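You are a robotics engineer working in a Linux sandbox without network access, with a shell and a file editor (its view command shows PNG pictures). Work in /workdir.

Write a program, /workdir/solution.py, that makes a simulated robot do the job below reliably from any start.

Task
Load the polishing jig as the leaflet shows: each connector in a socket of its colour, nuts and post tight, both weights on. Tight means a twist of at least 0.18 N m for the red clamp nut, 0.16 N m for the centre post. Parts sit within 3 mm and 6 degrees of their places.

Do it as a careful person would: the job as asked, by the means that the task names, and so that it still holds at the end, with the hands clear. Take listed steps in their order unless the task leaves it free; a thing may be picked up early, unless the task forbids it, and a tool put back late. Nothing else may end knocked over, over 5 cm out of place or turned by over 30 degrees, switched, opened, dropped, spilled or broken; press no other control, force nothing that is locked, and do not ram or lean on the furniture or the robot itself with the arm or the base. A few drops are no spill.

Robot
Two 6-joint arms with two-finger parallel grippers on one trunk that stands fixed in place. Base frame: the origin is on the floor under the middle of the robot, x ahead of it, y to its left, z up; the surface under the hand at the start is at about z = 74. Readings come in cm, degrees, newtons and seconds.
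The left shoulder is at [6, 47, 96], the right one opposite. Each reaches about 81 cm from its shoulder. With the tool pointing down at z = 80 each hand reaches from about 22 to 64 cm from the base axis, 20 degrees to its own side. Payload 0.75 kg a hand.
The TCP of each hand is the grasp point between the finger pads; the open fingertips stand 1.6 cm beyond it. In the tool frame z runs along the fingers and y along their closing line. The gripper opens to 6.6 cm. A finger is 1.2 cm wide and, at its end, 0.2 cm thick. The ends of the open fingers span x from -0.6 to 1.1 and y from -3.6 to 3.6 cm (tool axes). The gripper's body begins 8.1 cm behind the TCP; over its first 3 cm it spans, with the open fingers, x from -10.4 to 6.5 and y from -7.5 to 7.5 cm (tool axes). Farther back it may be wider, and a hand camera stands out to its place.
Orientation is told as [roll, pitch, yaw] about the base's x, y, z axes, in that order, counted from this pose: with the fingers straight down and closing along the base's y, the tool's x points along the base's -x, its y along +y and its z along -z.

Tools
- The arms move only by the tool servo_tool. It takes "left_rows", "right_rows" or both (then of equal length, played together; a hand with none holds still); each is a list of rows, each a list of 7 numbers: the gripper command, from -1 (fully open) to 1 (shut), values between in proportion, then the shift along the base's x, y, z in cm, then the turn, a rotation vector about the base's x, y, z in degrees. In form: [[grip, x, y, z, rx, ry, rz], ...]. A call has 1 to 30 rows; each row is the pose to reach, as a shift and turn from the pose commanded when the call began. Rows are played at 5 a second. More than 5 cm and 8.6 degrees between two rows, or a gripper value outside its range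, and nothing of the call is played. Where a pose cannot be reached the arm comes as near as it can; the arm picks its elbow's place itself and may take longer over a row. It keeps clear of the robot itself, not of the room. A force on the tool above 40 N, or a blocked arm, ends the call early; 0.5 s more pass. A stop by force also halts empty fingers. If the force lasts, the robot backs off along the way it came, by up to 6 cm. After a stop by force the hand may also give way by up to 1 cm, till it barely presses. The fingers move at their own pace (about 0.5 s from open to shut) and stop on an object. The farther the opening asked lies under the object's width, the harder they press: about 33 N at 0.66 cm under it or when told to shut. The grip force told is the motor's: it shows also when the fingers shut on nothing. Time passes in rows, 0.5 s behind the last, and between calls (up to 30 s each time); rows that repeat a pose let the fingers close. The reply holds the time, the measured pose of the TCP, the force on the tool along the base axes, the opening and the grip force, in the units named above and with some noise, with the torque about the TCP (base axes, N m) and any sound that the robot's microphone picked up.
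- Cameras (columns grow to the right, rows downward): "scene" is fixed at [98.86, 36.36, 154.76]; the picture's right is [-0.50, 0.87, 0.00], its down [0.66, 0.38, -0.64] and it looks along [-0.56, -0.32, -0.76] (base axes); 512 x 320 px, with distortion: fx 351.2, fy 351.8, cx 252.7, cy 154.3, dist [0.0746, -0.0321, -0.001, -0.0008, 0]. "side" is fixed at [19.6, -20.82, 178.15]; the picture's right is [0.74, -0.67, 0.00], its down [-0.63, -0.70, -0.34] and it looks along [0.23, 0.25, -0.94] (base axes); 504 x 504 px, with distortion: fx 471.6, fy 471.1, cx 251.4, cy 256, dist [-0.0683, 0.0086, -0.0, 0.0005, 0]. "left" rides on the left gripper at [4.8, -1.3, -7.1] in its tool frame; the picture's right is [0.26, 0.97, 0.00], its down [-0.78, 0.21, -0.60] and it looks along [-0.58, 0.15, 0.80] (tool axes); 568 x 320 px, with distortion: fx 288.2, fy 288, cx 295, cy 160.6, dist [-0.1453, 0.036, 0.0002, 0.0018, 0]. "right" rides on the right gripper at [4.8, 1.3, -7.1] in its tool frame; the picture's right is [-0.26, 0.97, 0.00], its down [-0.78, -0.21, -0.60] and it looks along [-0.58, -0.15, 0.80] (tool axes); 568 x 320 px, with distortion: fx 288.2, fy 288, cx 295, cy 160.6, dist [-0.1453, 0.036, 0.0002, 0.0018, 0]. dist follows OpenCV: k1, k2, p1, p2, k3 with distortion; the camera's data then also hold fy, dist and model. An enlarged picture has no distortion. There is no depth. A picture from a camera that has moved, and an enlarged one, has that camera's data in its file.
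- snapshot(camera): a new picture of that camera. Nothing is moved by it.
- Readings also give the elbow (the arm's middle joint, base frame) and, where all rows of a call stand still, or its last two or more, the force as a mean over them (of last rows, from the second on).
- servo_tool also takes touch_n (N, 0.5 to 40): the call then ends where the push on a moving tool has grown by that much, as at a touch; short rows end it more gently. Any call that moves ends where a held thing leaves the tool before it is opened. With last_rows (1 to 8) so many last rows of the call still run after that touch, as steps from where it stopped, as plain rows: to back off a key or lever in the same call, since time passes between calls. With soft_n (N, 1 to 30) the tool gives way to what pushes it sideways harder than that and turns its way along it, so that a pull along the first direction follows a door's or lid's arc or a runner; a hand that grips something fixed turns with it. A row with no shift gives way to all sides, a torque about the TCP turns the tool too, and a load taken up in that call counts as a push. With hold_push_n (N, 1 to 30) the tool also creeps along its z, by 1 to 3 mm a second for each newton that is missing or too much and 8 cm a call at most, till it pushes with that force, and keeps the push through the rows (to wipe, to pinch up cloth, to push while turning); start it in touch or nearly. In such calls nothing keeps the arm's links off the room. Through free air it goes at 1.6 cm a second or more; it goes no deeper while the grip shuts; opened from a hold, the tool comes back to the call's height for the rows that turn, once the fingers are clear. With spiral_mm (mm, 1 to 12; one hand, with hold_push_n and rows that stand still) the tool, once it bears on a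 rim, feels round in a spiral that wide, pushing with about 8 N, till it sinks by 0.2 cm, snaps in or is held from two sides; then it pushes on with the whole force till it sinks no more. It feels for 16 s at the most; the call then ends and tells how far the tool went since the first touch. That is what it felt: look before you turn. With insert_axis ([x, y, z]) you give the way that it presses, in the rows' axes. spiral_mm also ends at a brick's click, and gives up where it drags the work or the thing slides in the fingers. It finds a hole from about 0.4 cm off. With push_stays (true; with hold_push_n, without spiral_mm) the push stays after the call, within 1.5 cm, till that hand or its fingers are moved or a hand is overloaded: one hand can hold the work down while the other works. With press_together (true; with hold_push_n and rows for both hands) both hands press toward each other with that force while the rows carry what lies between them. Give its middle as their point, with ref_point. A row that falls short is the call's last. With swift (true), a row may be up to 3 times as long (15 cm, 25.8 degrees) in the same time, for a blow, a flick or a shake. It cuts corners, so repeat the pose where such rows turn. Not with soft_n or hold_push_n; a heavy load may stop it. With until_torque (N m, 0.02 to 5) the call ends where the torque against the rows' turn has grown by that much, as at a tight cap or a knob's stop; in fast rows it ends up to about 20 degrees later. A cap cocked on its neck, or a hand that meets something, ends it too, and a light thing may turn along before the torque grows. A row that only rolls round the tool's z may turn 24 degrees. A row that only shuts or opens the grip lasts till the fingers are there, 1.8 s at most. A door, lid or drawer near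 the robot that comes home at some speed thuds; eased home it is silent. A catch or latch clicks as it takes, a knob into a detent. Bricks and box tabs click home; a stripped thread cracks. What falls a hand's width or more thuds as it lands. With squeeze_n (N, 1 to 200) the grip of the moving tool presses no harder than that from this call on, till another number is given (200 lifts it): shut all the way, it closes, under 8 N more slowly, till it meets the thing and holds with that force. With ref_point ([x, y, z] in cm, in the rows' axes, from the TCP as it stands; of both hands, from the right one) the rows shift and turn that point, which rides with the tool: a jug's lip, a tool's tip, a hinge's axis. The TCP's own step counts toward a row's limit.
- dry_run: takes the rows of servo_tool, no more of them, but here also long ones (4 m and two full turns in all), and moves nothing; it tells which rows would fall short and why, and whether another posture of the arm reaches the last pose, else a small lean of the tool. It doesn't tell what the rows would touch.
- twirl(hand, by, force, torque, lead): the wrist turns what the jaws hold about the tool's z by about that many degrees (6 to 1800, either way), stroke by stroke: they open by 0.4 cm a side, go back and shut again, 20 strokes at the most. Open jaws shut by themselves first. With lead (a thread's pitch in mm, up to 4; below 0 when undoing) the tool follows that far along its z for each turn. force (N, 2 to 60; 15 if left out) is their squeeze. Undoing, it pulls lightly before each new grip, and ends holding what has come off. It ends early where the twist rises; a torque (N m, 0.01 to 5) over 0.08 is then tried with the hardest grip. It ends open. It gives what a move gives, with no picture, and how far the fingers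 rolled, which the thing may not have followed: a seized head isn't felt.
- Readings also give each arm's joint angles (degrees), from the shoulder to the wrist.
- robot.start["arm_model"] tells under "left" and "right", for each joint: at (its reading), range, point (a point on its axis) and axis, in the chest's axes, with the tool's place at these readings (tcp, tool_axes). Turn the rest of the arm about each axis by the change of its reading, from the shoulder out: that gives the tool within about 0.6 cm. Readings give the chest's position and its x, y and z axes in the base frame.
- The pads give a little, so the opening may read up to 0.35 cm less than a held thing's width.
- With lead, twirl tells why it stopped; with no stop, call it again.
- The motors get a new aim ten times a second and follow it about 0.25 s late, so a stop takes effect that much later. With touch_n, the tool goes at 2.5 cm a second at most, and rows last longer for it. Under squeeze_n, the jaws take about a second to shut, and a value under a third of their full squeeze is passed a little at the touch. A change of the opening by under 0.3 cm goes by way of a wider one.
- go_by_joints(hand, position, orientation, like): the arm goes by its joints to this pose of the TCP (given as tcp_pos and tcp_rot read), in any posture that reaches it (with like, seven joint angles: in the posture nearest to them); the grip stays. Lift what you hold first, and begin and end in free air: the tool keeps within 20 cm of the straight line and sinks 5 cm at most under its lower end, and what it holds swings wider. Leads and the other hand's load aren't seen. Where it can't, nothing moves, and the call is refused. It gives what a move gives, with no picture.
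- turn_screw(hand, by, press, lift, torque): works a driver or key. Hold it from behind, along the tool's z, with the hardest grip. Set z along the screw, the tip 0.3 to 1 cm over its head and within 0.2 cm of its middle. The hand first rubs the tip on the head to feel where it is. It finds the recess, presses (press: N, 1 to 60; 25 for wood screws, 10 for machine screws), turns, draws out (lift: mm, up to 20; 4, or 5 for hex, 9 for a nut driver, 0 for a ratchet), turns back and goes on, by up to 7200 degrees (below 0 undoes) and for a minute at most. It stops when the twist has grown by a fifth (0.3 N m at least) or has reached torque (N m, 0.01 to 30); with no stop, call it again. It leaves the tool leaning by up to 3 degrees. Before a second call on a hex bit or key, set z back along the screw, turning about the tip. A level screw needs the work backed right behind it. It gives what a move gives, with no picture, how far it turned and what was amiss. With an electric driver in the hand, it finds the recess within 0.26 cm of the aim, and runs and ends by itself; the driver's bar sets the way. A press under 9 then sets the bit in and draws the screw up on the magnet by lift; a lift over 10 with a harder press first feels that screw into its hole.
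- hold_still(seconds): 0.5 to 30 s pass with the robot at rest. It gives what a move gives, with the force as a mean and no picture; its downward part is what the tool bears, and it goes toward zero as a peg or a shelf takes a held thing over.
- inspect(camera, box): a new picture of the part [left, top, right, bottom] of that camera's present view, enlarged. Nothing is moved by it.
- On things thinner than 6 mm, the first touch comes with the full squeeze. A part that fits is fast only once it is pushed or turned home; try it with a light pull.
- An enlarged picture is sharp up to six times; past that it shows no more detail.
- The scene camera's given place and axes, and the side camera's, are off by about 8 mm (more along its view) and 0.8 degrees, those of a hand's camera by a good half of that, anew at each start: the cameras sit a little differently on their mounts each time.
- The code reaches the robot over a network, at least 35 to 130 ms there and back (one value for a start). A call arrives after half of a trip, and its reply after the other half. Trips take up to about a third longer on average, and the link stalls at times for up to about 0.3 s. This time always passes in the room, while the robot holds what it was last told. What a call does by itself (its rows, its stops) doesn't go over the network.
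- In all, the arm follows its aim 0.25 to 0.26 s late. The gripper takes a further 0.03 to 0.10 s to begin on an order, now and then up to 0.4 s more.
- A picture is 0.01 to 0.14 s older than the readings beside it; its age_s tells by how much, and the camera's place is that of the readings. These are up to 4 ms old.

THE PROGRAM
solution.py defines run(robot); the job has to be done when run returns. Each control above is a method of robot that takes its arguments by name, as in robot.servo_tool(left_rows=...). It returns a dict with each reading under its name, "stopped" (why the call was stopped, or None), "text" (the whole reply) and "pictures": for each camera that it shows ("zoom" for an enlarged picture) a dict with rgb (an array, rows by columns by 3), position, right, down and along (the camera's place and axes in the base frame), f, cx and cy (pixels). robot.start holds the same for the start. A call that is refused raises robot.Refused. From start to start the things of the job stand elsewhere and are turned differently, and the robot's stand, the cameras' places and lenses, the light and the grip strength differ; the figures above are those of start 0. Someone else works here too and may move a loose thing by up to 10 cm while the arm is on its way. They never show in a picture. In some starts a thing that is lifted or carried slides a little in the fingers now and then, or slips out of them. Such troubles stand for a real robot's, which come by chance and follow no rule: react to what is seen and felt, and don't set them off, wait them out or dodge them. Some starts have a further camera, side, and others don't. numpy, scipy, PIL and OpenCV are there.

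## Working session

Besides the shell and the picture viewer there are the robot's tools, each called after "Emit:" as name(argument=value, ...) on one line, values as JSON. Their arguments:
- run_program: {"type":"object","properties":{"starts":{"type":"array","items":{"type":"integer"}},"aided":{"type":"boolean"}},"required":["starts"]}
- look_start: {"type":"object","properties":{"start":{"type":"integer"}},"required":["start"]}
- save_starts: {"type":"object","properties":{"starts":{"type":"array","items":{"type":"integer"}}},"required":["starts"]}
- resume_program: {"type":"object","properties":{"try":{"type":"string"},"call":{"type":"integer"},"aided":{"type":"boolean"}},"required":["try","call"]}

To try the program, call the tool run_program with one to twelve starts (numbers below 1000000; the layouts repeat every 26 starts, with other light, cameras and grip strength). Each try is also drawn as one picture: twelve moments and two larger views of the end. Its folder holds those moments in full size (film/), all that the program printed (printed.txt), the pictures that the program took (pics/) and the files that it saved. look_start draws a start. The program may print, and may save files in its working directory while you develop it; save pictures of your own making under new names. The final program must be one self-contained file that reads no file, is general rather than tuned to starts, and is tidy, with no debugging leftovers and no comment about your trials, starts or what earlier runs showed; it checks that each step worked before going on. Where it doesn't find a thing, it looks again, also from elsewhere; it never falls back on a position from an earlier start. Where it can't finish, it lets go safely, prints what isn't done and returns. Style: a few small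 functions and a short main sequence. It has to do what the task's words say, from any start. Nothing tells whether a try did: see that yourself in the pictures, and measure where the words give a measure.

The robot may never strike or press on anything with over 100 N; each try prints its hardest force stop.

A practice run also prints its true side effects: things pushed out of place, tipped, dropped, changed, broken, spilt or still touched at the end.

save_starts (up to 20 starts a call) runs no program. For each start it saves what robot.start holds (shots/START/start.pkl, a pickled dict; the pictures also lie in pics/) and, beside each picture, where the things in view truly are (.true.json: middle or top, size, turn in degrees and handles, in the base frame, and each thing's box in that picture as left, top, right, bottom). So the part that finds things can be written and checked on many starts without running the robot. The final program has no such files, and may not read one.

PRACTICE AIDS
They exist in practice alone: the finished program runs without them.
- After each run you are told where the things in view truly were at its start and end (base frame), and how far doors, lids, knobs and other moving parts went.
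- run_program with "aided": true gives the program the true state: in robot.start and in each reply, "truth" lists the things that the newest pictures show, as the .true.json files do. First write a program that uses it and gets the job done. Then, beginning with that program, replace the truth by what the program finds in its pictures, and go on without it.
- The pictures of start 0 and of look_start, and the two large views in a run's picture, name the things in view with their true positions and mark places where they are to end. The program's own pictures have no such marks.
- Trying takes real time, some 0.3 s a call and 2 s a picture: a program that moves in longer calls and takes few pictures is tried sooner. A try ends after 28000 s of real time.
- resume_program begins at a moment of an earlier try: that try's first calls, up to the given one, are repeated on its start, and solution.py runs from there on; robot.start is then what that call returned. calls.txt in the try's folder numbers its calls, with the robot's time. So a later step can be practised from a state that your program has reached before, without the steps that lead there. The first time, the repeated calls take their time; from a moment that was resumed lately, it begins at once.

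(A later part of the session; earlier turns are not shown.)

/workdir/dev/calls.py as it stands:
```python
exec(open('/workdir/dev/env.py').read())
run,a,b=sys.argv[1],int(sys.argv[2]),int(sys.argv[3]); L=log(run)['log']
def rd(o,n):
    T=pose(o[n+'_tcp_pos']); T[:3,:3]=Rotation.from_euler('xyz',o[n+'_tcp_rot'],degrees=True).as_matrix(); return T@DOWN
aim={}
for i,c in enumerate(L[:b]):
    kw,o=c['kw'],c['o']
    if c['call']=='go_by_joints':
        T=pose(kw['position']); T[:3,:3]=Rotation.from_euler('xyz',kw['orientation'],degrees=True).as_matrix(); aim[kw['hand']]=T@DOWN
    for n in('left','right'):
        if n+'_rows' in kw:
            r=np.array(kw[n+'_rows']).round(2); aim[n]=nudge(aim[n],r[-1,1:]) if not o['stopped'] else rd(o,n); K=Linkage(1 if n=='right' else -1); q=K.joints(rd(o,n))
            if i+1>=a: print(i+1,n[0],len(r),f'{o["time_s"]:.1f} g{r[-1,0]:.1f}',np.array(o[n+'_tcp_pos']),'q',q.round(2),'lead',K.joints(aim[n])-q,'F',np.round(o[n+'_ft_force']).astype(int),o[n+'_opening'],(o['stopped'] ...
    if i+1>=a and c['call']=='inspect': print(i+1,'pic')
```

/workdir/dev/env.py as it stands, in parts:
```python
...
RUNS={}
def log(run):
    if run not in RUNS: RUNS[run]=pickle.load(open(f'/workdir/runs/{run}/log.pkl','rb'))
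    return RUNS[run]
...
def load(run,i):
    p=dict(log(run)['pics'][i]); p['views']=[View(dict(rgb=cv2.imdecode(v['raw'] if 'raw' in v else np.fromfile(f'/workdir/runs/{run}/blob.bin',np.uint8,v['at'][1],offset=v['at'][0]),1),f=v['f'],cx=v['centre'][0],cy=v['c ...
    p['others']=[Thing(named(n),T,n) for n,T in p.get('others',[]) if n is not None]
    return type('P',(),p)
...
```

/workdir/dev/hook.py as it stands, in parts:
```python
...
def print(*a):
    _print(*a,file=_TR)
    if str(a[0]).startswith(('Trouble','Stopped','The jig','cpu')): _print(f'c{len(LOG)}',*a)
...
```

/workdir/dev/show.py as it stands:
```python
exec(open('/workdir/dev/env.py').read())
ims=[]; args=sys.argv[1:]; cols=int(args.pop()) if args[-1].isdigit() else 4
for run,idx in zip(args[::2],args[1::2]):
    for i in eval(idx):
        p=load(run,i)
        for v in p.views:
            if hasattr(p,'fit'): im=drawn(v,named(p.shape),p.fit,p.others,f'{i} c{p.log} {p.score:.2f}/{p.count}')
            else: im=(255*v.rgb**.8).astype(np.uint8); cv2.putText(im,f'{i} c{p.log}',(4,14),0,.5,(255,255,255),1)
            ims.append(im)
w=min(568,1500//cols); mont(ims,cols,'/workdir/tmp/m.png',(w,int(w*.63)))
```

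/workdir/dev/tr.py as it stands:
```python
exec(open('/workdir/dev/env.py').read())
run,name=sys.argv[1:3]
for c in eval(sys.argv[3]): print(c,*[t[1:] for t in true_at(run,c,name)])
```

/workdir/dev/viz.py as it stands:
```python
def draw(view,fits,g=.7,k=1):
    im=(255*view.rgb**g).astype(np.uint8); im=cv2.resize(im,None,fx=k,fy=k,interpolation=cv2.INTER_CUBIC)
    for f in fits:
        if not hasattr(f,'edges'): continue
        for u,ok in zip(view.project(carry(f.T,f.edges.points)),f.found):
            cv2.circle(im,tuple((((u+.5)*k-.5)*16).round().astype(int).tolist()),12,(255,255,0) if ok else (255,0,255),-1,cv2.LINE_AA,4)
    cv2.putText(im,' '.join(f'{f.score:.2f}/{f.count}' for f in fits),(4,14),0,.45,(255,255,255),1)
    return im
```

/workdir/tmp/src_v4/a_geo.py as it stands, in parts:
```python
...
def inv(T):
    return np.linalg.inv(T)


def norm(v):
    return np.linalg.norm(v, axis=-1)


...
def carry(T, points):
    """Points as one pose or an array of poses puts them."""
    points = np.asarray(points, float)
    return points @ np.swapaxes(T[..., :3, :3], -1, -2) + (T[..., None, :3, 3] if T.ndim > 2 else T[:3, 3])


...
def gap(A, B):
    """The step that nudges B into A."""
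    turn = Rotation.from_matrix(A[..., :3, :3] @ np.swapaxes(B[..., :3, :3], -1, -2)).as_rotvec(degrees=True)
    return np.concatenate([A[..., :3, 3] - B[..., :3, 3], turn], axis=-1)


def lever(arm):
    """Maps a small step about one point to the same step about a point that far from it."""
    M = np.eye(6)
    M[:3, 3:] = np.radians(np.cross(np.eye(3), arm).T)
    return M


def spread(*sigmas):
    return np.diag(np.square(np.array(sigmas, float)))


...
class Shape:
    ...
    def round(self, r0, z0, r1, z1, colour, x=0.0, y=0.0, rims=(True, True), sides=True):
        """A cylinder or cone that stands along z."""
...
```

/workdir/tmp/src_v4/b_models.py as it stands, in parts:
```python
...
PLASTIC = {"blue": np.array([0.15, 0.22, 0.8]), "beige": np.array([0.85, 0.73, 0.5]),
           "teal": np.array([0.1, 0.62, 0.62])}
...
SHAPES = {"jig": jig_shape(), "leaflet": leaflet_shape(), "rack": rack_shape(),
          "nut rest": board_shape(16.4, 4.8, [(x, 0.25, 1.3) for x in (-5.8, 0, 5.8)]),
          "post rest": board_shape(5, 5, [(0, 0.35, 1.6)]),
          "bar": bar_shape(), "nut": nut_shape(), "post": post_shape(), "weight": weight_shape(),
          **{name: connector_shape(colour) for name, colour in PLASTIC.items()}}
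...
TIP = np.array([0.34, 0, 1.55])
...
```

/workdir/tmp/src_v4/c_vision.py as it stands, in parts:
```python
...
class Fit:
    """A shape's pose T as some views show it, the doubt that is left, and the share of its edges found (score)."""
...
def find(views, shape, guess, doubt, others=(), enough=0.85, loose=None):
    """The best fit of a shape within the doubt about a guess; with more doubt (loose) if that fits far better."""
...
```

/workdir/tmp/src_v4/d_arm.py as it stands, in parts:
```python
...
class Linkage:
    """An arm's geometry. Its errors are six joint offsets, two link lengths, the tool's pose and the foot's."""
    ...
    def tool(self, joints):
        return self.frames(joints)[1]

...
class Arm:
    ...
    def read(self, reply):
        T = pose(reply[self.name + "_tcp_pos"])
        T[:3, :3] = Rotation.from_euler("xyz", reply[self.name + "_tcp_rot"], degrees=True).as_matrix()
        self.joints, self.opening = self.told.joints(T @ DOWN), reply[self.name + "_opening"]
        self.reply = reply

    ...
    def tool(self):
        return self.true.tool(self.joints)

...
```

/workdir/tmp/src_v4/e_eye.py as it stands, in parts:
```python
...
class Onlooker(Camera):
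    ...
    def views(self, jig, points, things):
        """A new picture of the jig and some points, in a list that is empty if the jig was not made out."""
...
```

```bash
cd /workdir; cat > tmp/lag11.py <<'E'
exec(open('/workdir/dev/env.py').read())
D=pickle.load(open('tmp/lag028.pkl','rb'))
KS={'left':Linkage(-1),'right':Linkage(1)}
R=[];P=[];V=[]
for d in D:
    K=KS[d['side']]; q=d['q']; mv=q-d['q0']; A=d['A']; dA=np.diff(A,axis=0); sg=np.sign(mv)
    ok=((dA[-5:]*sg).min(axis=0)>-.02)&(abs(mv)>.5)&(d['grip']<.9)&(not d['bad'])
    if ok.all():
        lz=-(K.tool(q+0.1*np.eye(6))[:,2,3]-K.tool(q)[2,3])/.1
        lag=np.where(mv>0,[.15,.47-.87*lz[1],0,.11,.15,.16],[-.16,-.11-2.75*lz[1],-.7,-.1,-.15,-.17])-1.3*lz*[0,0,0,1,.5,0]
        R.append(gap(K.tool(q+lag),K.tool(A[-1]))); P.append(K.tool(A[-1])[:3,3]); V.append(np.r_[gap(K.tool(A[-1]),K.tool(A[-2])),gap(K.tool(A[-1]),K.tool(A[0]))])
R,P,V=map(np.array,(R,P,V)); print(len(R),1.48*np.median(abs(R-np.median(R,0)),0),np.median(R,0)); R=R.clip(-.6,.6)
print(np.corrcoef(R.T))
for k in range(3):
    per=np.arange(.05,1,.0005); pw=[abs(np.mean((R[:,k]-R[:,k].mean())*np.exp(2j*np.pi*P[:,k]/p))) for p in per]; print(k,per[np.argmax(pw)],max(pw),np.median(pw))
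print(np.corrcoef(np.c_[R,V].T)[:6,6:])
E
python3 tmp/lag11.py 2>/dev/null
```

```text
1598 [0.07 0.07 0.1  0.16 0.18 0.2 ] [ 0.01 -0.    0.01 -0.02 -0.02 -0.04]
[[ 1.   -0.06  0.24  0.02 -0.28  0.1 ]
 [-0.06  1.    0.    0.21 -0.05  0.05]
 [ 0.24  0.    1.   -0.01 -0.48  0.02]
 [ 0.02  0.21 -0.01  1.   -0.07  0.07]
 [-0.28 -0.05 -0.48 -0.07  1.   -0.01]
 [ 0.1   0.05  0.02  0.07 -0.01  1.  ]]
0 0.35850000000000026 0.006710601930912726 0.0025493737998317882
1 0.7930000000000007 0.00753389734589735 0.002532464105324531
2 0.3740000000000003 0.010253814031157731 0.00316127622433968
[[-0.33 -0.04  0.2  -0.04  0.08 -0.2  -0.3  -0.01  0.22 -0.03  0.15 -0.09]
 [-0.02 -0.34 -0.03 -0.24  0.14 -0.04  0.   -0.28 -0.   -0.16  0.02 -0.03]
 [ 0.   -0.07  0.01  0.   -0.02 -0.04 -0.04 -0.03  0.06  0.01 -0.03  0.08]
 [-0.04 -0.13  0.06 -0.19  0.05 -0.1  -0.02 -0.1   0.02 -0.1   0.03 -0.05]
 [ 0.19  0.16 -0.2   0.08 -0.26  0.02  0.26  0.13 -0.29  0.04 -0.31 -0.08]
 [-0.07 -0.01 -0.04 -0.11 -0.11 -0.6  -0.05  0.02 -0.02  0.02 -0.04 -0.5 ]]
```

```bash
cd /workdir; cat > tmp/t18.py <<'E'
exec(open('/workdir/dev/env.py').read())
import re,collections
C=collections.Counter()
for d in sorted(glob.glob('runs/028_*')):
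    L=log(d[5:])['log']
    for i,c in enumerate(L):
        for l in c['o'].get('text','').split('\n'):
            if not l.startswith(('time_s','left_','right_','chest')) and 'joints allow' not in l and c['call']!='inspect': print(d[9:],i+1,c['call'],l[:400], '| keys',[k for k in c['o'] if not k.startswith(('left_','right_','chest'))], c['o']['stopped'] and 'STOPPED')
    RUNS.clear()
E
python3 tmp/t18.py | head -30; python3 dev/tw.py 028 | cut -c1-220 | head -70
```

```text
start17 485 servo_tool stopped in row 7 (left hand): the held thing left the tool; the commanded pose is now the measured one | keys ['stopped', 'text', 'time_s', "left joints allow a turn about the tool's z of", 'stopped in row 7 (left hand)'] STOPPED
start17 589 servo_tool stopped in row 8 (left hand): the held thing left the tool; the commanded pose is now the measured one | keys ['stopped', 'text', 'time_s', "left joints allow a turn about the tool's z of", 'stopped in row 8 (left hand)'] STOPPED
start23 1589 servo_tool stopped in row 30 (left hand): the held thing left the tool; the commanded pose is now the measured one | keys ['stopped', 'text', 'time_s', "left joints allow a turn about the tool's z of", 'stopped in row 30 (left hand)'] STOPPED
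start3 736 servo_tool right hand out of reach, approached as far as the arm can: row 5 (row 5: joint 2 at its end (1 is at the shoulder); short by 0.8 cm and 1.0 degrees) | keys ['stopped', 'text', 'time_s', 'right hand out of reach, approached as far as the arm can', "right joints allow a turn about the tool's z of"] None
028_start0
   nut at the blue co left,40,0,-90 n=21 small=2 free 0.02..0.11 last 0.06 0.00 0.04 0.05 0.06 | 0.08 0.09 0.11 0.25 0.37 | 0.42 g 0.52 0.39 0.27 0.14 0.03 0.03
   nut at the beige c left,25,30,-105 n=15 small=2 free 0.03..0.10 last 0.01 0.01 0.06 0.06 0.03 | 0.14 0.19 0.31 0.40 | 0.41 g 0.53 0.36 0.27 0.15 0.02 0.03
   nut at the teal co right,40,105,-15 n=16 small=2 free 0.02..0.13 last 0.01 0.05 0.04 0.08 0.09 | 0.10 0.09 0.23 0.27 0.40 | 0.38 g 0.51 0.37 0.25 0.1 0.03 0.03
   centre post c1140  left,35,15,-105 n=13 small=0 free 0.04..0.10 last 0.05 | 0.56 | 0.34 g 0.64 0.45 0.27 0.14 0.15
028_start1
   nut at the blue co left,40,0,-90 n=21 small=3 free 0.02..0.11 last 0.07 0.02 0.05 0.05 0.05 | 0.10 0.13 0.14 0.24 0.37 | 0.44 g 0.52 0.38 0.23 0.13 -0.0 -0.01
   nut at the beige c left,25,30,-105 n=15 small=4 free 0.00..0.10 last 0.01 0.02 0.04 0.12 0.11 | 0.23 0.30 0.39 | 0.26 0.34 g 0.51 0.36 0.24 0.12 -0.01 -0.12
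   nut at the teal co right,20,90,0 n=21 small=4 free 0.01..0.07 last 0.04 0.04 0.02 0.04 0.06 | 0.08 0.11 0.19 0.30 0.49 | 0.33 0.35 g 0.5 0.39 0.26 0.12 0.02 -0.05
   centre post c1101  left,40,15,-105 n=13 small=0 free 0.05..0.12 last 0.07 | 0.55 | 0.37 g 0.58 0.42 0.26 0.2 0.11
028_start2
   nut at the blue co left,40,15,-105 n=16 small=1 free 0.09..0.16 last 0.08 | 0.11 0.05 0.14 0.22 0.38 | 0.40 g 0.54 0.4 0.27 0.13 0.04 0.04
   nut at the beige c left,5,60,-75 n=25 small=11 free 0.00..0.34 last 0.22 0.30 0.21 0.21 0.32 | 0.25 0.30 0.42 | 0.19 0.21 0.34 g 0.54 0.4 0.28 0.17 0.04 0.02 0.03 0.03 -0.02
   nut at the beige c left,5,60,-75 n=6 small=6 free 0.19..0.29 last 0.30 0.17 0.23 0.31 0.17 | 0.30 0.39 | 0.22 0.36 g 0.05 0.06 0.03
   nut at the teal co left,35,30,-105 n=15 small=2 free 0.09..0.14 last 0.05 0.01 0.09 0.16 0.22 | 0.37 | 0.29 0.37 g 0.51 0.36 0.24 0.15 0.01 0.02
   centre post c1285  left,30,30,-105 n=14 small=0 free 0.04..0.21 last 0.24 | 0.40 | 0.41 g 0.62 0.43 0.3 0.15 0.14
028_start3
   nut at the blue co left,45,345,285 n=33 small=3 free 0.05..0.39 last 0.14 0.33 0.31 0.30 | 0.23 0.35 | 0.36 g 0.56 0.41 0.28 0.19 0.06 0.06
028_start5
   nut at the blue co left,40,0,-90 n=21 small=3 free 0.04..0.12 last 0.04 -0.02 0.04 0.07 0.13 | 0.14 0.08 0.18 0.30 0.40 | 0.35 g 0.5 0.37 0.24 0.12 -0.03 0.06
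   nut at the beige c left,25,15,-120 n=15 small=4 free 0.06..0.11 last 0.03 0.07 0.08 0.12 0.14 | 0.24 0.31 0.31 0.18 0.36 | 0.27 0.40 g 0.48 0.33 0.23 0.13 -0.02 -0.01
   nut at the teal co right,30,105,-15 n=16 small=2 free 0.01..0.10 last 0.02 0.01 0.02 0.00 0.05 | 0.08 0.15 0.21 0.33 0.37 | 0.37 g 0.52 0.39 0.22 0.11 -0.0 -0.0
   centre post c1337  left,35,15,-105 n=13 small=0 free 0.06..0.12 last 0.07 | 0.33 | 0.39 g 0.7 0.5 0.3 0.15 0.19
028_start7
   nut at the blue co left,40,0,-90 n=22 small=4 free 0.01..0.10 last 0.08 0.15 0.18 0.34 | 0.20 0.40 | 0.35 g 0.51 0.36 0.24 0.12 0.01 0.03
   nut at the beige c left,20,30,-105 n=15 small=2 free 0.04..0.11 last 0.06 0.03 0.00 0.06 0.18 | 0.25 0.37 | 0.36 g 0.52 0.38 0.23 0.16 -0.04 0.06
   nut at the teal co right,40,105,-15 n=16 small=2 free 0.05..0.14 last 0.03 0.08 0.07 0.08 0.10 | 0.07 0.05 0.20 0.24 0.43 | 0.43 g 0.52 0.38 0.25 0.11 0.03 0.04
   centre post c1205  left,35,15,-105 n=13 small=1 free 0.04..0.10 last 0.08 | 0.44 | 0.23 0.46 g 0.61 0.46 0.29 0.11 0.17
028_start9
   nut at the blue co right,40,105,-30 n=15 small=4 free 0.05..0.09 last 0.06 0.08 0.06 0.15 0.23 | 0.19 0.26 0.29 0.21 0.37 | 0.32 0.40 g 0.49 0.34 0.22 0.13 0.06 -0.01
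   nut at the beige c right,30,105,-30 n=17 small=5 free 0.03..0.19 last 0.16 0.27 0.31 0.19 0.32 | 0.17 0.29 0.26 0.14 0.40 | 0.19 0.27 0.16 0.27 0.35 g 0.54 0.37 0.26 0.15 0.02 0.01
   nut at the teal co right,5,60,-75 n=16 small=3 free 0.04..0.14 last 0.30 0.20 0.29 0.33 0.23 | 0.24 0.19 0.21 0.22 0.41 | 0.20 0.18 0.25 0.13 0.38 g 0.53 0.37 0.29 0.2 0.07 0.06
   centre post c1167  right,25,120,-15 n=12 small=1 free 0.03..0.08 last 0.06 | 0.09 0.22 0.31 0.35 | 0.38 g 0.54 0.35 0.2 0.06 0.0
028_start11
   nut at the blue co right,40,105,-30 n=15 small=2 free 0.08..0.17 last 0.08 0.09 0.11 0.14 0.18 | 0.24 0.30 0.45 | 0.48 g 0.48 0.37 0.25 0.15 0.0 -0.03
   nut at the beige c right,35,105,-30 n=15 small=2 free 0.07..0.15 last 0.07 0.08 0.10 0.17 0.33 | 0.41 | 0.39 g 0.5 0.36 0.24 0.12 0.01 -0.02
028_start14
   nut at the blue co left,40,0,-90 n=21 small=1 free 0.07..0.13 last 0.07 | 0.06 0.05 0.10 0.24 0.36 | 0.41 g 0.54 0.43 0.31 0.17 0.05 0.05
   nut at the beige c left,30,30,-105 n=15 small=2 free 0.04..0.13 last 0.05 0.03 0.08 0.06 0.12 | 0.21 0.24 0.38 | 0.50 g 0.51 0.35 0.25 0.16 0.03 0.01
   nut at the teal co right,35,105,-15 n=16 small=1 free 0.07..0.12 last 0.12 | 0.06 0.04 0.13 0.26 0.36 | 0.40 g 0.55 0.39 0.25 0.13 0.01 0.0
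   centre post c1016  left,40,15,-105 n=13 small=0 free 0.06..0.15 last 0.10 | 0.41 | 0.42 g 0.55 0.38 0.21 0.07 0.03
028_start17
028_start23
   nut at the blue co left,45,0,-75 n=25 small=0 free 0.03..0.11 last 0.06 | 0.38 | 0.40 g 0.53 0.41 0.31 0.19 0.04 0.01
   nut at the beige c left,40,30,-105 n=15 small=8 free 0.05..0.31 last 0.06 0.05 0.05 0.12 0.12 | 0.29 0.39 | 0.44 g 0.47 0.33 -0.08 -0.38 -0.32 -0.04
   nut at the teal co right,40,90,0 n=21 small=3 free 0.05..0.13 last 0.04 0.04 0.07 0.08 0.07 | 0.07 0.10 0.12 0.29 0.47 | 0.32 0.34 g 0.49 0.38 0.26 0.15 -0.0 0.04
028_start25
   nut at the blue co left,40,0,-90 n=22 small=2 free 0.07..0.15 last 0.02 0.05 0.13 0.29 0.32 | 0.44 | 0.49 g 0.52 0.4 0.29 0.16 0.04 -0.01
   nut at the beige c left,25,30,-105 n=15 small=2 free 0.06..0.13 last -0.01 0.06 0.08 0.08 0.13 | 0.29 0.35 | 0.39 g 0.51 0.36 0.25 0.14 0.02 -0.03
   nut at the teal co right,35,105,-15 n=17 small=3 free 0.06..0.14 last 0.07 0.15 0.17 0.26 0.23 | 0.40 | 0.37 g 0.54 0.36 0.21 0.08 -0.0 0.06
   centre post c1525  left,40,15,-105 n=13 small=0 free 0.06..0.16 last 0.14 | 0.33 | 0.50 g 0.6 0.44 0.27 0.13 0.13
```

```bash
cd /workdir; for d in runs/028_*; do echo -n "${d#runs/028_start}: "; awk '/^> insert/{printf "| %s%s ", $5=="bar"?"bar":$5=="nut"?"NUT":$6=="post"?"POST":$6=="weight"?"w":"c", ""} /< miss_of/{gsub(/[\[\]]/," "); printf "%s/%s ",$4,$5}' $d/trace.txt | sed 's/0\././g' | cut -c1-900; echo; done
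```

```text
0: | c .07/.43 | c .03/.7 | c .11/.97 .05/.97 .07/.72 | c .1/.99 .02/1.07 .31/1.11 .05/.83 .08/.94 | c .07/.96 .06/.41 | c .05/.62 | bar .02/1.59 | bar .09/1.23 | bar .23/1.49 | NUT .05/.53 .13/.52 | NUT .06/.58 .07/.56 | NUT .03/.51 .09/.44 | POST .05/.66 .09/.61 | w .09/2.67 | w .08/1.95 

1: | c .05/.11 | c .04/.48 | c .11/.36 | c .08/.77 | c .03/.74 | c .12/.44 | bar .14/1.36 | bar .27/1.36 | bar .04/1.59 | NUT .05/.52 .04/.53 | NUT .03/.51 .03/.55 | NUT .03/.54 .07/.45 | POST .09/.62 .21/.54 .02/.61 .14/.57 | w .18/3.19 | w .18/1.85 

11: | c .03/.94 | c .01/.66 | c .12/.98 .06/.92 | c .04/.86 | c .18/.95 | c .14/1.17 .12/1.21 .16/.57 | bar .22/1.39 | bar .21/1.55 | bar .22/1.58 | NUT .02/.48 .06/.52 | NUT .09/.47 .09/.46 

14: | c .07/1.09 .07/.47 | c .02/.96 .01/.72 | c .05/.46 | c .05/.91 | c .04/.73 | c .13/.54 | bar .1/1.55 | bar .09/1.52 | bar .17/1.77 | NUT .02/.53 .02/.57 | NUT .06/.56 .04/.55 | NUT .03/.54 .04/.54 | POST .09/.69 .07/.65 | w .13/3.25 | w .07/1.99 

17: | c .03/.93 | c .06/1.03 .02/.66 | c .12/1.01 .12/.92 | c .05/.98 .08/.99 .04/.72 | c .08/.66 | c .07/.97 .04/.82 

2: | c .08/.94 .06/.58 | c .04/.53 | c .08/.95 | c .06/.48 | c .09/.45 | c .13/1. .06/.94 | bar .24/1.66 | bar .25/1.62 | bar .28/1.47 | NUT .01/.57 .06/.54 | NUT .03/.56 .03/.53 | NUT .03/.53 .04/.53 | POST .04/.64 .02/.61 | w .06/3.38 | w .11/1.48 

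23: | c .58/1.05 .1/.89 | c .07/.88 | c .08/1.18 .19/1.1 .06/.5 | c .05/.9 | c .09/.69 | c .04/.97 .06/.71 | bar .12/1.33 | bar .12/1.98 | bar .14/1.84 | NUT .04/.66 .05/.54 | NUT .09/.63 .1/.61 | NUT .03/.52 .02/.53 | POST .34/.72 .61/.66 .51/.67 | POST .38/.74 .32/.71 .5/.69 .49/.71 .58/.75 .47/.73 .44/.71 .35/.65 .26/.62 .06/.52 

25: | c .26/.24 | c .06/.49 | c .06/1.16 .06/1.11 .11/1.11 .11/1.1 .08/1.11 .07/.62 | c .07/.54 | c .03/.74 .12/1.07 .19/1.11 .05/1. .29/1.28 .37/1.16 .36/1.33 .37/1.16 .09/.99 .38/1.15 .21/1.1 .1/1.04 .33/1.19 .11/1.02 .23/1.25 .45/1.18 .1/1. | c .03/.65 | c .08/.94 | bar .09/2.1 .18/2. .17/2.09 .18/2.07 .05/1.32 | bar .28/2.05 .05/1.66 | bar .23/1.35 | NUT .1/.5 .1/.51 | NUT .07/.48 .02/.5 | NUT .08/.54 .01/.52 | POST .07/.51 .03/.59 | w .05/3.7 | w .13/2.32 

3: | c .07/.48 | c .06/.58 | c .05/.74 | c .1/.92 | c .13/.31 | c .1/.97 .08/.94 | bar .13/1.22 | bar .12/1.77 | bar .27/1.66 | NUT .05/.52 .04/.52 | NUT .11/.75 .03/.76 .77/.83 1.01/.29 .74/.85 .82/.84 .64/.84 .73/.83 .57/.85 .18/.82 .46/.85 .21/.77 .26/.85 .17/.78 .71/.79 

5: | c .06/.55 | c .03/.53 | c .06/.55 | c .06/.46 | c .05/.49 | c .09/.67 | bar .16/1.52 | bar .26/1.57 | bar .19/1.4 .13/1.85 .13/1.87 .1/1.82 .01/1.68 .21/1.74 .23/1.87 .17/2.23 .16/1.9 .02/1.76 .2/1.7 .14/1.84 .2/1.77 .2/1.67 .19/1.52 | NUT .1/.48 .11/.49 | NUT .09/.5 .04/.5 | NUT .14/.54 .09/.46 | POST .03/.68 .03/.68 | w .08/3.02 | w .05/1.41 

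7: | c .05/.96 .08/.95 | c .02/.24 | c .09/1.02 .05/.48 | c .05/.58 | c .09/1.08 .16/.57 | c .08/1. .05/.99 .09/.5 | bar .04/1.56 | bar .1/1.35 | bar .04/1.81 | NUT .08/.55 .31/.6 .03/.48 .19/.51 | NUT .02/.56 .05/.5 | NUT .02/.55 .07/.51 | POST .02/.63 .1/.59 

9: | c .05/.55 | c .02/.89 | c .09/.98 .1/.97 .02/.52 | c .02/.47 | c .04/.89 | c .03/.73 | bar .06/2.3 .12/1.74 | bar .16/1.46 | bar .1/1.65 | NUT .1/.47 .02/.54 | NUT .02/.51 .02/.52 | NUT .04/.51 .12/.51 | POST .01/.58 .05/.62 | w .08/3.89 .07/3.29 .06/3.24 .18/3.43 .12/3.91 .04/3.73 | w .14/1.74 
```

```bash
cd /workdir; awk '/== the bar on the teal/,/== the nut at the blue/' runs/028_start5/trace.txt | sed 's/  */ /g; s/\[ /[/g' | grep -v "jig\*" | cut -c1-110 | head -50; awk '/== the lower weight/,/== the upper/' runs/028_start9/trace.txt | sed 's/  */ /g; s/\[ /[/g' | grep -v "jig\*" | cut -c1-110 | head -50
```

```text
== the bar on the teal connectors c420 tNone
 < clearing_leg c420 None
 < next_leg c420 cpu 76
> pick c421 right bar az345 sl45 [62.83 -7.46 74. ] tilt 0
 #187 c425 bar* 0.99/305 [0.17 0.21 -0.09 0.43 0.02 0.28]
 #188 c427 bar* 0.99/304 [0.01 -0.01 0.03 -0.02 -0.4 0.14]
 #189 c432 bar* 0.90/203 [0.08 0.18 0.27 2.21 0.24 -0.36]
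> set_down c432 [35. -7.5 74. ] tilt 0
 #190 c434 bar* 0.98/204 [0.01 0.01 -0. 0.04 -0.06 -0.03]
 #191 c450 bar* 0.99/237 [0.01 -0.08 -0.01 0.78 -0.37 0.15]
 < clearing_leg c450 None
 < next_leg c450 cpu 78
> pick c450 right bar az270 sl25 [34.95 -7.7 74.05] tilt 0
 #192 c454 bar* 1.00/289 [0.01 0.1 -0.02 0.13 0.29 -0.05]
 #193 c456 bar* 1.00/289 [0.02 -0.01 -0.01 0.04 -0.05 -0. ]
 #194 c463 bar* 0.98/256 [0.06 -0.01 0.06 -0.18 -0.37 -0.03]
> insert c463 the bar on the teal connectors az1
 #198 c470 bar** 0.94/401 [0. 0. 0.01 1.5 -0.48 0.39]
 < peck c475 [-0.15 -0.13 -0.42 -0.79 0.47 -0.02]
 #200 c477 bar** 0.84/437 [0.14 0.33 -0.33 0.74 0.78 1.09]
 < miss_of c477 [0.19 1.4 ]
 < sink c480 [0.22 0.14 1.06 -0.39 1.14 0.48]
 #202 c483 bar** 0.83/427 [-0.02 -0.01 0.02 0.28 0.95 0.96]
 < peck c488 [0.05 0.05 -0.24 -0.35 0.21 -0.05]
 #204 c490 bar** 0.82/439 [0.02 0.06 -0.05 0.3 -0.01 0.18]
 < miss_of c490 [0.13 1.85]
 < sink c492 [0.14 0.12 1.82 -0.24 0. -0.08]
 #206 c495 bar** 0.64/438 [0.04 0.1 -0.07 0.94 0.35 0.84]
 < peck c505 [-0.02 -0.03 -0.37 -0.49 0.73 0. ]
 #208 c507 bar** 0.84/447 [-0.03 -0.1 0.08 -1.32 -0.98 -1.57]
 < miss_of c507 [0.13 1.87]
 < sink c509 [0.19 0.17 1.84 -1.18 -0.92 -0.97]
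 #210 c512 bar** 0.65/434 [0. 0.1 -0.06 1.06 0.38 0.94]
 < peck c522 [-0.07 0.02 -0.41 -0.24 0.76 0.12]
 #212 c524 bar** 0.84/445 [-0. -0.11 0.07 -1.33 -0.86 -1.49]
 < miss_of c524 [0.1 1.82]
 < sink c526 [0.18 0.2 1.82 -1.2 -0.85 -0.75]
 #214 c529 bar** 0.70/439 [0.01 0.07 -0.05 0.73 0.6 0.95]
 < peck c538 [-0.03 -0.01 -0.37 -0.33 0.63 -0.28]
 #216 c540 bar** 0.64/443 [0.05 0.07 -0.06 0.55 -0.88 -0.44]
 < miss_of c540 [0.01 1.68]
 < sink c542 [0.18 0.26 1.71 0.76 -0.87 -0.19]
 #218 c545 bar** 0.84/425 [-0.07 -0.16 0.12 -1.34 0.34 -0.54]
 < peck c558 [-0.04 0.06 -0.34 0.02 0.85 0.2 ]
 #220 c560 bar** 0.75/434 [0.03 0.06 -0.05 0.82 0.65 1.08]
 < miss_of c560 [0.21 1.74]
 < sink c562 [0.12 0.14 1.71 0.49 1.48 1.2 ]
 #222 c565 bar** 0.73/424 [0. 0.03 -0.03 0.43 0.74 0.85]
 < peck c575 [-0.01 -0.09 -0.35 -0.78 0.87 -0.19]
 #224 c577 bar** 0.77/444 [-0.03 -0.09 0.08 -1.5 -2.08 -2.57]
== the lower weight c1334 tNone
 < clearing_leg c1334 None
 < next_leg c1334 cpu 136
> pick c1334 right weight az285 sl15 [61.36 -35.26 73.95] tilt 0
 #350 c1338 weight* 0.93/197 [-0.01 0.2 0.1 0.37 0.07 0.01]
 #351 c1340 weight* 0.96/194 [0. -0.01 -0.01 -0.05 0.07 0. ]
 #352 c1345 weight* 0.98/193 [0. 0.01 -0.02 -0.03 -0.07 -0.03]
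> insert c1345 the lower weight az38
 #356 c1351 weight** 0.83/365 [-0.03 -0.01 0.04 0.34 0.19 -0.06]
 < peck c1361 [0.06 0.12 -0.08 -1.16 0.85 -0. ]
 #358 c1363 weight** 0.72/366 [-0.01 -0.05 0.06 -0.71 -0.2 0.16]
 < miss_of c1363 [0.08 3.89]
 #360 c1366 weight** 0.78/366 [-0. 0.01 -0.03 -0.82 0.64 -0.07]
 < peck c1374 [-0.08 0.01 -0.55 -1.05 1.03 0.07]
 #362 c1376 weight** 0.82/367 [0.02 0.01 -0.04 -0.59 0.28 0.03]
 < miss_of c1376 [0.07 3.29]
 < sink c1381 [-0.01 0.01 2.49 -0.98 0.5 -0.25]
 #364 c1384 weight** 0.84/365 [-0.02 -0. 0.01 0.25 0.52 -0.07]
 < peck c1394 [-0.08 -0.01 -0.65 -0.86 0.73 -0.25]
 #366 c1396 weight** 0.76/365 [0.02 0. -0.01 -0.09 -0.4 0.05]
 < miss_of c1396 [0.06 3.24]
 < sink c1404 [-0.04 -0.03 1.39 -1.89 1.07 -0.19]
 #368 c1407 weight** 0.74/348 [0. -0.02 0.03 -0.11 -0.35 0.06]
 < peck c1410 [-0.12 -0.15 -0.49 -0.22 0.65 -0.13]
 #370 c1412 weight** 0.73/366 [-0.01 0.01 0.01 0.27 0.21 -0.07]
 < miss_of c1412 [0.18 3.43]
 < sink c1415 [-0. -0.01 3.07 0.21 0.48 0.21]
 #372 c1418 weight** 0.92/369 [0. 0. -0.05 -0.4 0.59 0. ]
 < peck c1424 [0.12 0.1 0.02 -0.37 0.06 -0.19]
 #374 c1426 weight** 0.86/365 [0.01 0. 0.01 0.1 -0.32 0.01]
 < miss_of c1426 [0.12 3.91]
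 #376 c1429 weight** 0.57/364 [-0.02 -0.03 0.15 0.68 -1.22 0.03]
 < peck c1435 [-0.03 -0.06 -0.05 -0.81 0.48 -0.11]
 #378 c1437 weight** 0.83/367 [0.01 0.02 -0.13 -0.61 1.15 -0.02]
 < miss_of c1437 [0.04 3.73]
 < sink c1452 [-0. -0.01 0.24 -0.55 1.11 0.19]
 #381 c1457 weight** 0.88/376 [0.02 0.01 -0.05 0.04 -0.17 -0. ]
 < gauge c1457 0.19
 < stands c1457 True
CHECKPOINT s14 1457
== the upper weight c1457 tNone
```

```bash
cd /workdir; python3 dev/show.py 028_start5 '[200,204,208]' 2; python3 dev/calls.py 028_start5 484 494 | sed 's/  */ /g; s/\[ /[/g' | cut -c1-200; python3 dev/tr.py 028_start5 'teal' '[470,477,490,507]';  python3 dev/tr.py 028_start5 'bar' '[470,477,490,507]'
```

```text
484 r 3 707.0 g1.0 [49.37 -2.39 83.32] q [43.88 48.87 59.41 7.76 50.77 -20.02] lead [0.17 -3.21 0.15 -0.47 -0.26 0.65] F [8 6 -2] 5.48 
485 r 3 708.2 g1.0 [49.35 -2.48 83.38] q [43.95 48.91 59.08 7.23 51.45 -19.31] lead [-0.05 -1.61 -0.22 0.08 -0.37 -0.13] F [-3 -4 -1] 5.48 
486 r 1 709.0 g1.0 [49.38 -2.5 82.95] q [43.98 49.3 59.18 7.02 51.01 -19.3 ] lead [-0.08 -0.47 -0.33 0.28 0.09 -0.14] F [-4 -3 0] 5.48 
487 r 1 709.8 g1.0 [49.35 -2.47 82.91] q [43.97 49.37 59.13 7.23 51.05 -19.35] lead [-0.07 -0.39 -0.28 0.08 0.04 -0.09] F [1 1 2] 5.48 
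488 r 1 710.6 g1.0 [49.39 -2.46 82.91] q [43.94 49.39 59.11 7.29 50.95 -19.41] lead [-0.04 -0.28 -0.27 0.03 0.14 -0.03] F [0 1 3] 5.48 
489 pic
490 pic
491 r 1 711.9 g1.0 [49.46 -2.48 82.88] q [44. 49.49 58.95 6.8 50.99 -18.95] lead [-0.02 -0.08 -0.26 0.11 -0. -0.08] F [-6 -5 4] 5.48 
492 r 1 712.7 g1.0 [49.45 -2.45 82.87] q [44.03 49.53 58.89 6.79 51. -18.91] lead [-0.02 0.28 -0.5 0.28 0.11 -0.33] F [-5 -4 5] 5.48 
493 r 3 713.9 g1.0 [49.47 -2.33 83.45] q [44.05 49.27 58.26 6.86 51.83 -19.13] lead [0.11 -3.19 -0.67 -0.03 0.13 0.14] F [3 2 -3] 5.48 
494 pic
470 ([47.5, -0.4, 78.5], 0, -33.0) ([50.8, -2.3, 78.5], 0, -30.0)
477 ([47.5, -0.4, 78.5], 0, -33.0) ([50.7, -2.3, 78.5], 0, -30.0)
490 ([47.5, -0.3, 78.5], 1, -30.0) ([50.8, -2.2, 78.5], 0, -30.0)
507 ([47.5, -0.4, 78.5], 0, -30.0) ([50.8, -2.2, 78.5], 0, -30.0)
470 ([54.9, 1.9, 79.1], 0, -90.0) ([49.2, 5.2, 79.1], 0, 30.0) ([49.3, -1.2, 82.3], 1, 150.0)
477 ([54.9, 1.9, 79.1], 0, -90.0) ([49.2, 5.2, 79.1], 0, 30.0) ([49.0, -1.4, 80.8], 2, 150.0)
490 ([54.9, 1.9, 79.1], 0, -90.0) ([49.2, 5.2, 79.1], 0, 30.0) ([49.0, -1.6, 81.3], 3, 148.0)
507 ([54.9, 1.9, 79.1], 0, -90.0) ([49.2, 5.2, 79.1], 0, 30.0) ([48.9, -1.8, 81.3], 4, 147.0)
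```

View /workdir/tmp/m.png

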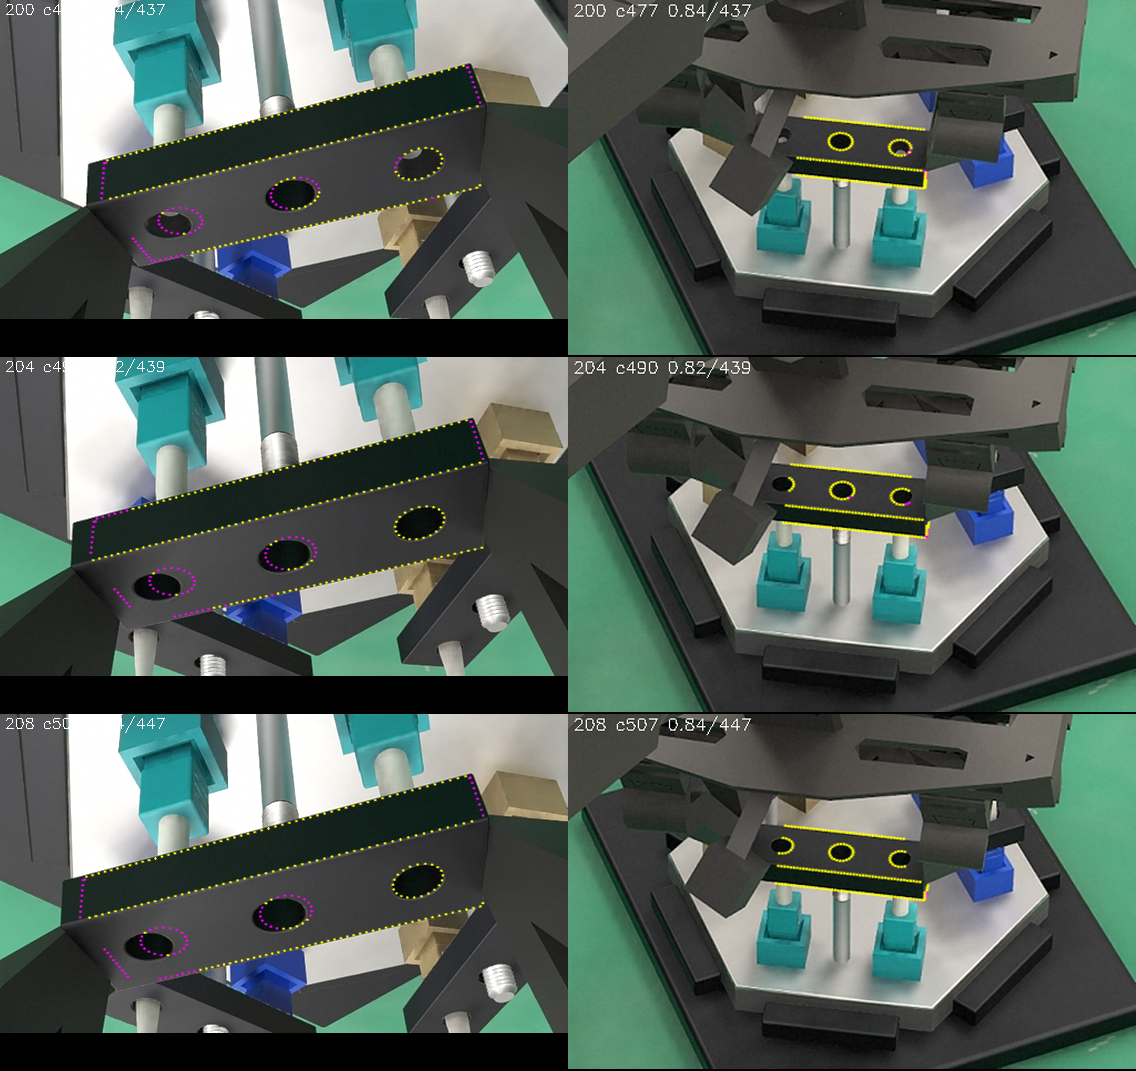

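```bash
cd /workdir; cat > tmp/feel1.py <<'E'
exec(open('/workdir/dev/env.py').read())
NAME={'bar':'clamp bar','nut':'red clamp nut','post':'centre post','weight':'ring weight','blue':'blue stub','teal':'teal stub','beige':'beige stub'}
def cases(run):
    G=log(run); L=G['log']; jigT=None; tj=None
    for c in L:
        if c.get('truth') and pickle.loads(c['truth']):
            for t in pickle.loads(c['truth']):
                if 'jig' in t['name'] or 'polishing' in t['name']: tj=t
        if tj: break
    for i,p in enumerate(G['pics']):
        if p.get('shape') in NAME and len(p['views'])==2 and p['doubt'][2,2]<.05:
            jig=next(T for n,T in p['others'] if n=='jig'); sh=SHAPES[p['shape']]
            ts=[t for k in (p['log']-1,p['log']-2) if L[k].get('truth') for t in (pickle.loads(L[k]['truth']) or []) if NAME[p['shape']] in t['name']]
            yield i,p,jig,ts,tj
def err(T,shape,jig,ts,tj):
    sh=SHAPES[shape]; rel=carry(inv(jig)@T,(sh.low+sh.high)/2)
    es=[rel-(np.array(t['centre'])-(*tj['centre'][:2],76.2)) for t in ts]
    return min(es,key=norm) if es else np.full(3,np.nan)
if __name__=='__main__':
  for d in sorted(glob.glob('runs/028_*')):
    E={}
    for i,p,jig,ts,tj in cases(d[5:]):
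        e=err(p['fit'],p['shape'],jig,ts,tj); E.setdefault(p['shape'] if p['shape'] not in PLASTIC else 'c',[]).append((i,*e,p['score']))
    print(d[9:],tj['name'],tj['centre'],tj['yaw'])
    for k,v in E.items():
        v=np.array(v); print('   ',k,len(v),'med',np.nanmedian(v[:,1:4],0),'bad',[f'{int(x[0])}:{norm(x[1:4]):.2f}/{x[4]:.2f}' for x in v if norm(x[1:4])>.24][:12])
    RUNS.clear()
E
python3 tmp/feel1.py 2>&1 | cut -c1-220
```

```text
start0 jig plate [51.0, 2.0, 77.5] -90.0
    c 26 med [0.04 0.03 0.03] bad []
    bar 6 med [-0.    0.04  0.03] bad []
    nut 9 med [ 0.05 -0.02  0.04] bad []
    post 3 med [0.06 0.02 0.12] bad []
    weight 4 med [ 0.01 -0.01  0.07] bad []
start1 jig plate [51.0, 2.0, 77.5] -90.0
    nut 5 med [ 0.03 -0.01  0.03] bad []
    weight 4 med [-0.1  -0.04  0.05] bad []
start11 jig plate [51.0, -8.0, 77.5] -90.0
    c 10 med [-0.02  0.    0.05] bad []
    bar 4 med [ 0.01 -0.01 -0.01] bad []
    nut 3 med [-0.05 -0.09 -0.01] bad []
start14 jig plate [51.0, 2.0, 77.5] -90.0
    c 16 med [ 0.02 -0.02  0.04] bad ['117:0.26/0.81']
    bar 6 med [-0.01  0.02  0.03] bad []
    nut 9 med [ 0.02 -0.02  0.06] bad []
    post 3 med [ 0.01 -0.09  0.19] bad []
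    weight 4 med [-0.   -0.01  0.04] bad []
start17 jig plate [56.0, -3.0, 77.5] -90.0
    c 16 med [-0.02 -0.01  0.05] bad []
start2 jig plate [51.0, 7.0, 77.5] -90.0
    c 16 med [0.02 0.02 0.03] bad []
    bar 6 med [-0.01  0.04  0.01] bad []
    nut 9 med [ 0.02 -0.01  0.05] bad []
    post 3 med [ 0.01 -0.    0.14] bad []
    weight 4 med [ 0.01 -0.05  0.05] bad []
start23 jig plate [56.0, 2.0, 77.5] -90.0
    c 19 med [0.02 0.02 0.07] bad ['105:0.26/0.79', '131:0.28/0.81', '133:0.32/0.78', '137:0.24/0.77', '139:0.30/0.71']
    bar 6 med [-0.01 -0.02  0.02] bad []
    nut 7 med [0.08 0.01 0.06] bad []
    post 27 med [ 0.01 -0.01  0.1 ] bad []
start25 jig plate [51.0, 2.0, 77.5] -90.0
    nut 6 med [0.03 0.08 0.01] bad []
    post 3 med [0.   0.   0.09] bad []
    weight 4 med [-0.09 -0.09  0.1 ] bad []
start3 jig plate [56.0, 2.0, 77.5] -90.0
    c 14 med [-0.01  0.02  0.04] bad []
    bar 6 med [-0.03  0.01  0.03] bad []
    nut 34 med [0.02 0.09 0.27] bad ['246:0.29/0.78', '248:0.32/0.86', '250:0.28/0.77', '254:0.26/0.71', '256:0.38/0.63', '258:0.32/0.83', '260:0.35/0.84', '262:0.31/0.81', '264:0.29/0.80', '266:0.28/0.80', '268:0.29/0.8
start5 jig plate [51.0, 2.0, 77.5] -90.0
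    c 12 med [ 0.02 -0.01  0.03] bad []
    bar 34 med [ 0.15  0.41 -0.4 ] bad ['200:0.47/0.84', '202:0.50/0.83', '204:0.60/0.82', '206:0.71/0.64', '208:0.57/0.84', '210:0.72/0.65', '212:0.58/0.84', '214:0.66/0.70', '216:0.78/0.64', '218:0.55/0.84', '220:0.60/
    nut 5 med [0.04 0.   0.01] bad []
    post 3 med [-0.01 -0.03  0.18] bad []
    weight 4 med [-0.05  0.02  0.06] bad []
start7 jig plate [51.0, 2.0, 77.5] -90.0
    c 18 med [-0.01 -0.01  0.07] bad []
    bar 6 med [ 0.03 -0.01 -0.01] bad []
    nut 8 med [ 0.02 -0.07  0.03] bad []
    post 3 med [ 0.03 -0.02  0.09] bad []
start9 jig plate [51.0, -8.0, 77.5] -90.0
    c 12 med [0.01 0.06 0.03] bad []
    bar 4 med [-0.01  0.08 -0.07] bad []
    nut 6 med [-0.03  0.02  0.04] bad []
    post 3 med [0.02 0.03 0.1 ] bad []
    weight 14 med [-0.08 -0.06  0.13] bad []
```

```bash
cd /workdir; cat > tmp/feel2.py <<'E'
exec(open('/workdir/tmp/feel1.py').read().split("if __name__")[0])
def loose_of(p):
    # rebuild the loose doubt from the fingers' pose
    tool=next(t.T for t in p.others if not isinstance(t.kind,str)); hold=inv(tool)@p.guess
    axes=lever(tool[:3,:3]@(hold[:3,3]-TIP))@np.kron(np.eye(2),tool[:3,:3]); return axes@spread(0.3,0.1,0.3,3,8,4)@axes.T
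run=sys.argv[1]; rows=[]
for i,p,jig,ts,tj in cases(run):
    if run=='028_start5' and 202<i<262 or run=='028_start3' and i>246: continue
    P=load(run,i); sh=SHAPES[P.shape]; lo=loose_of(P); others=[t for t in P.others]
    e=lambda f:norm(err(f.T,P.shape,jig,ts,tj))
    a=find(P.views,sh,P.guess,P.doubt,others,.7,lo)
    h=find(P.views[:1],sh,P.guess,P.doubt,others,.7,lo)
    b=Fit(P.views,sh,h.T,P.doubt,others)
    c=Fit(P.views,sh,P.guess,P.doubt,others)
    rows.append((e(a),e(h),e(b),e(c)))
    if max(rows[-1])>.22: print(run,i,P.shape,np.array(rows[-1]),np.array([a.score,h.score,b.score,c.score]))
print(run,'rms',np.sqrt(np.nanmean(np.square(rows),0)).round(3))
E
nproc; for s in 0 2 3 5 7 9 11 14 17 23; do OMP_NUM_THREADS=1 python3 tmp/feel2.py 028_start$s > tmp/f$s.txt 2>&1 & done; wait; for s in 0 2 3 5 7 9 11 14 17 23; do cat tmp/f$s.txt; done
```

```text
2
028_start0 334 post [0.15 0.33 0.15 0.15] [0.81 0.66 0.81 0.81]
028_start0 rms [0.1  0.12 0.1  0.1 ]
028_start2 rms [0.08 0.1  0.08 0.08]
028_start3 246 nut [0.29 0.29 0.29 0.29] [0.78 0.83 0.78 0.78]
028_start3 rms [0.1 0.1 0.1 0.1]
028_start5 200 bar [0.47 0.04 0.06 0.02] [0.84 0.97 0.71 0.67]
028_start5 202 bar [0.5  0.07 0.06 0.5 ] [0.83 0.94 0.77 0.83]
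028_start5 rms [0.15 0.1  0.08 0.12]
028_start7 351 post [0.1  0.25 0.1  0.1 ] [0.83 0.63 0.83 0.83]
028_start7 rms [0.11 0.11 0.11 0.11]
028_start9 358 weight [0.24 0.11 0.22 0.24] [0.72 0.96 0.72 0.7 ]
028_start9 360 weight [0.21 0.14 0.24 0.28] [0.78 0.94 0.66 0.64]
028_start9 378 weight [0.16 0.12 0.14 0.26] [0.83 0.96 0.87 0.54]
028_start9 rms [0.13 0.11 0.13 0.14]
028_start11 rms [0.08 0.09 0.08 0.08]
028_start14 117 beige [0.26 0.31 0.26 0.26] [0.81 0.9  0.82 0.81]
028_start14 119 beige [0.22 0.29 0.22 0.22] [0.77 0.81 0.78 0.77]
028_start14 192 bar [0.08 0.16 0.28 0.08] [0.87 0.92 0.68 0.87]
028_start14 305 post [0.21 0.22 0.21 0.21] [0.75 0.8  0.75 0.75]
028_start14 307 post [0.23 0.23 0.23 0.23] [0.71 0.74 0.71 0.71]
028_start14 rms [0.12 0.13 0.12 0.12]
028_start17 rms [0.1  0.08 0.1  0.1 ]
028_start23 101 blue [0.11 0.11 0.12 0.25] [0.81 0.93 0.83 0.65]
028_start23 105 blue [0.26 0.18 0.27 0.26] [0.79 0.91 0.79 0.79]
028_start23 129 beige [0.23 0.24 0.23 0.23] [0.79 0.81 0.79 0.79]
028_start23 131 beige [0.28 0.27 0.28 0.28] [0.81 0.82 0.81 0.81]
028_start23 133 beige [0.32 0.33 0.32 0.32] [0.78 0.79 0.78 0.78]
028_start23 137 beige [0.24 0.24 0.25 0.24] [0.77 0.77 0.78 0.77]
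028_start23 139 beige [0.3 0.3 0.3 0.3] [0.71 0.71 0.71 0.71]
028_start23 216 bar [0.08 0.24 0.08 0.08] [0.85 0.79 0.85 0.85]
028_start23 rms [0.14 0.14 0.14 0.15]
```

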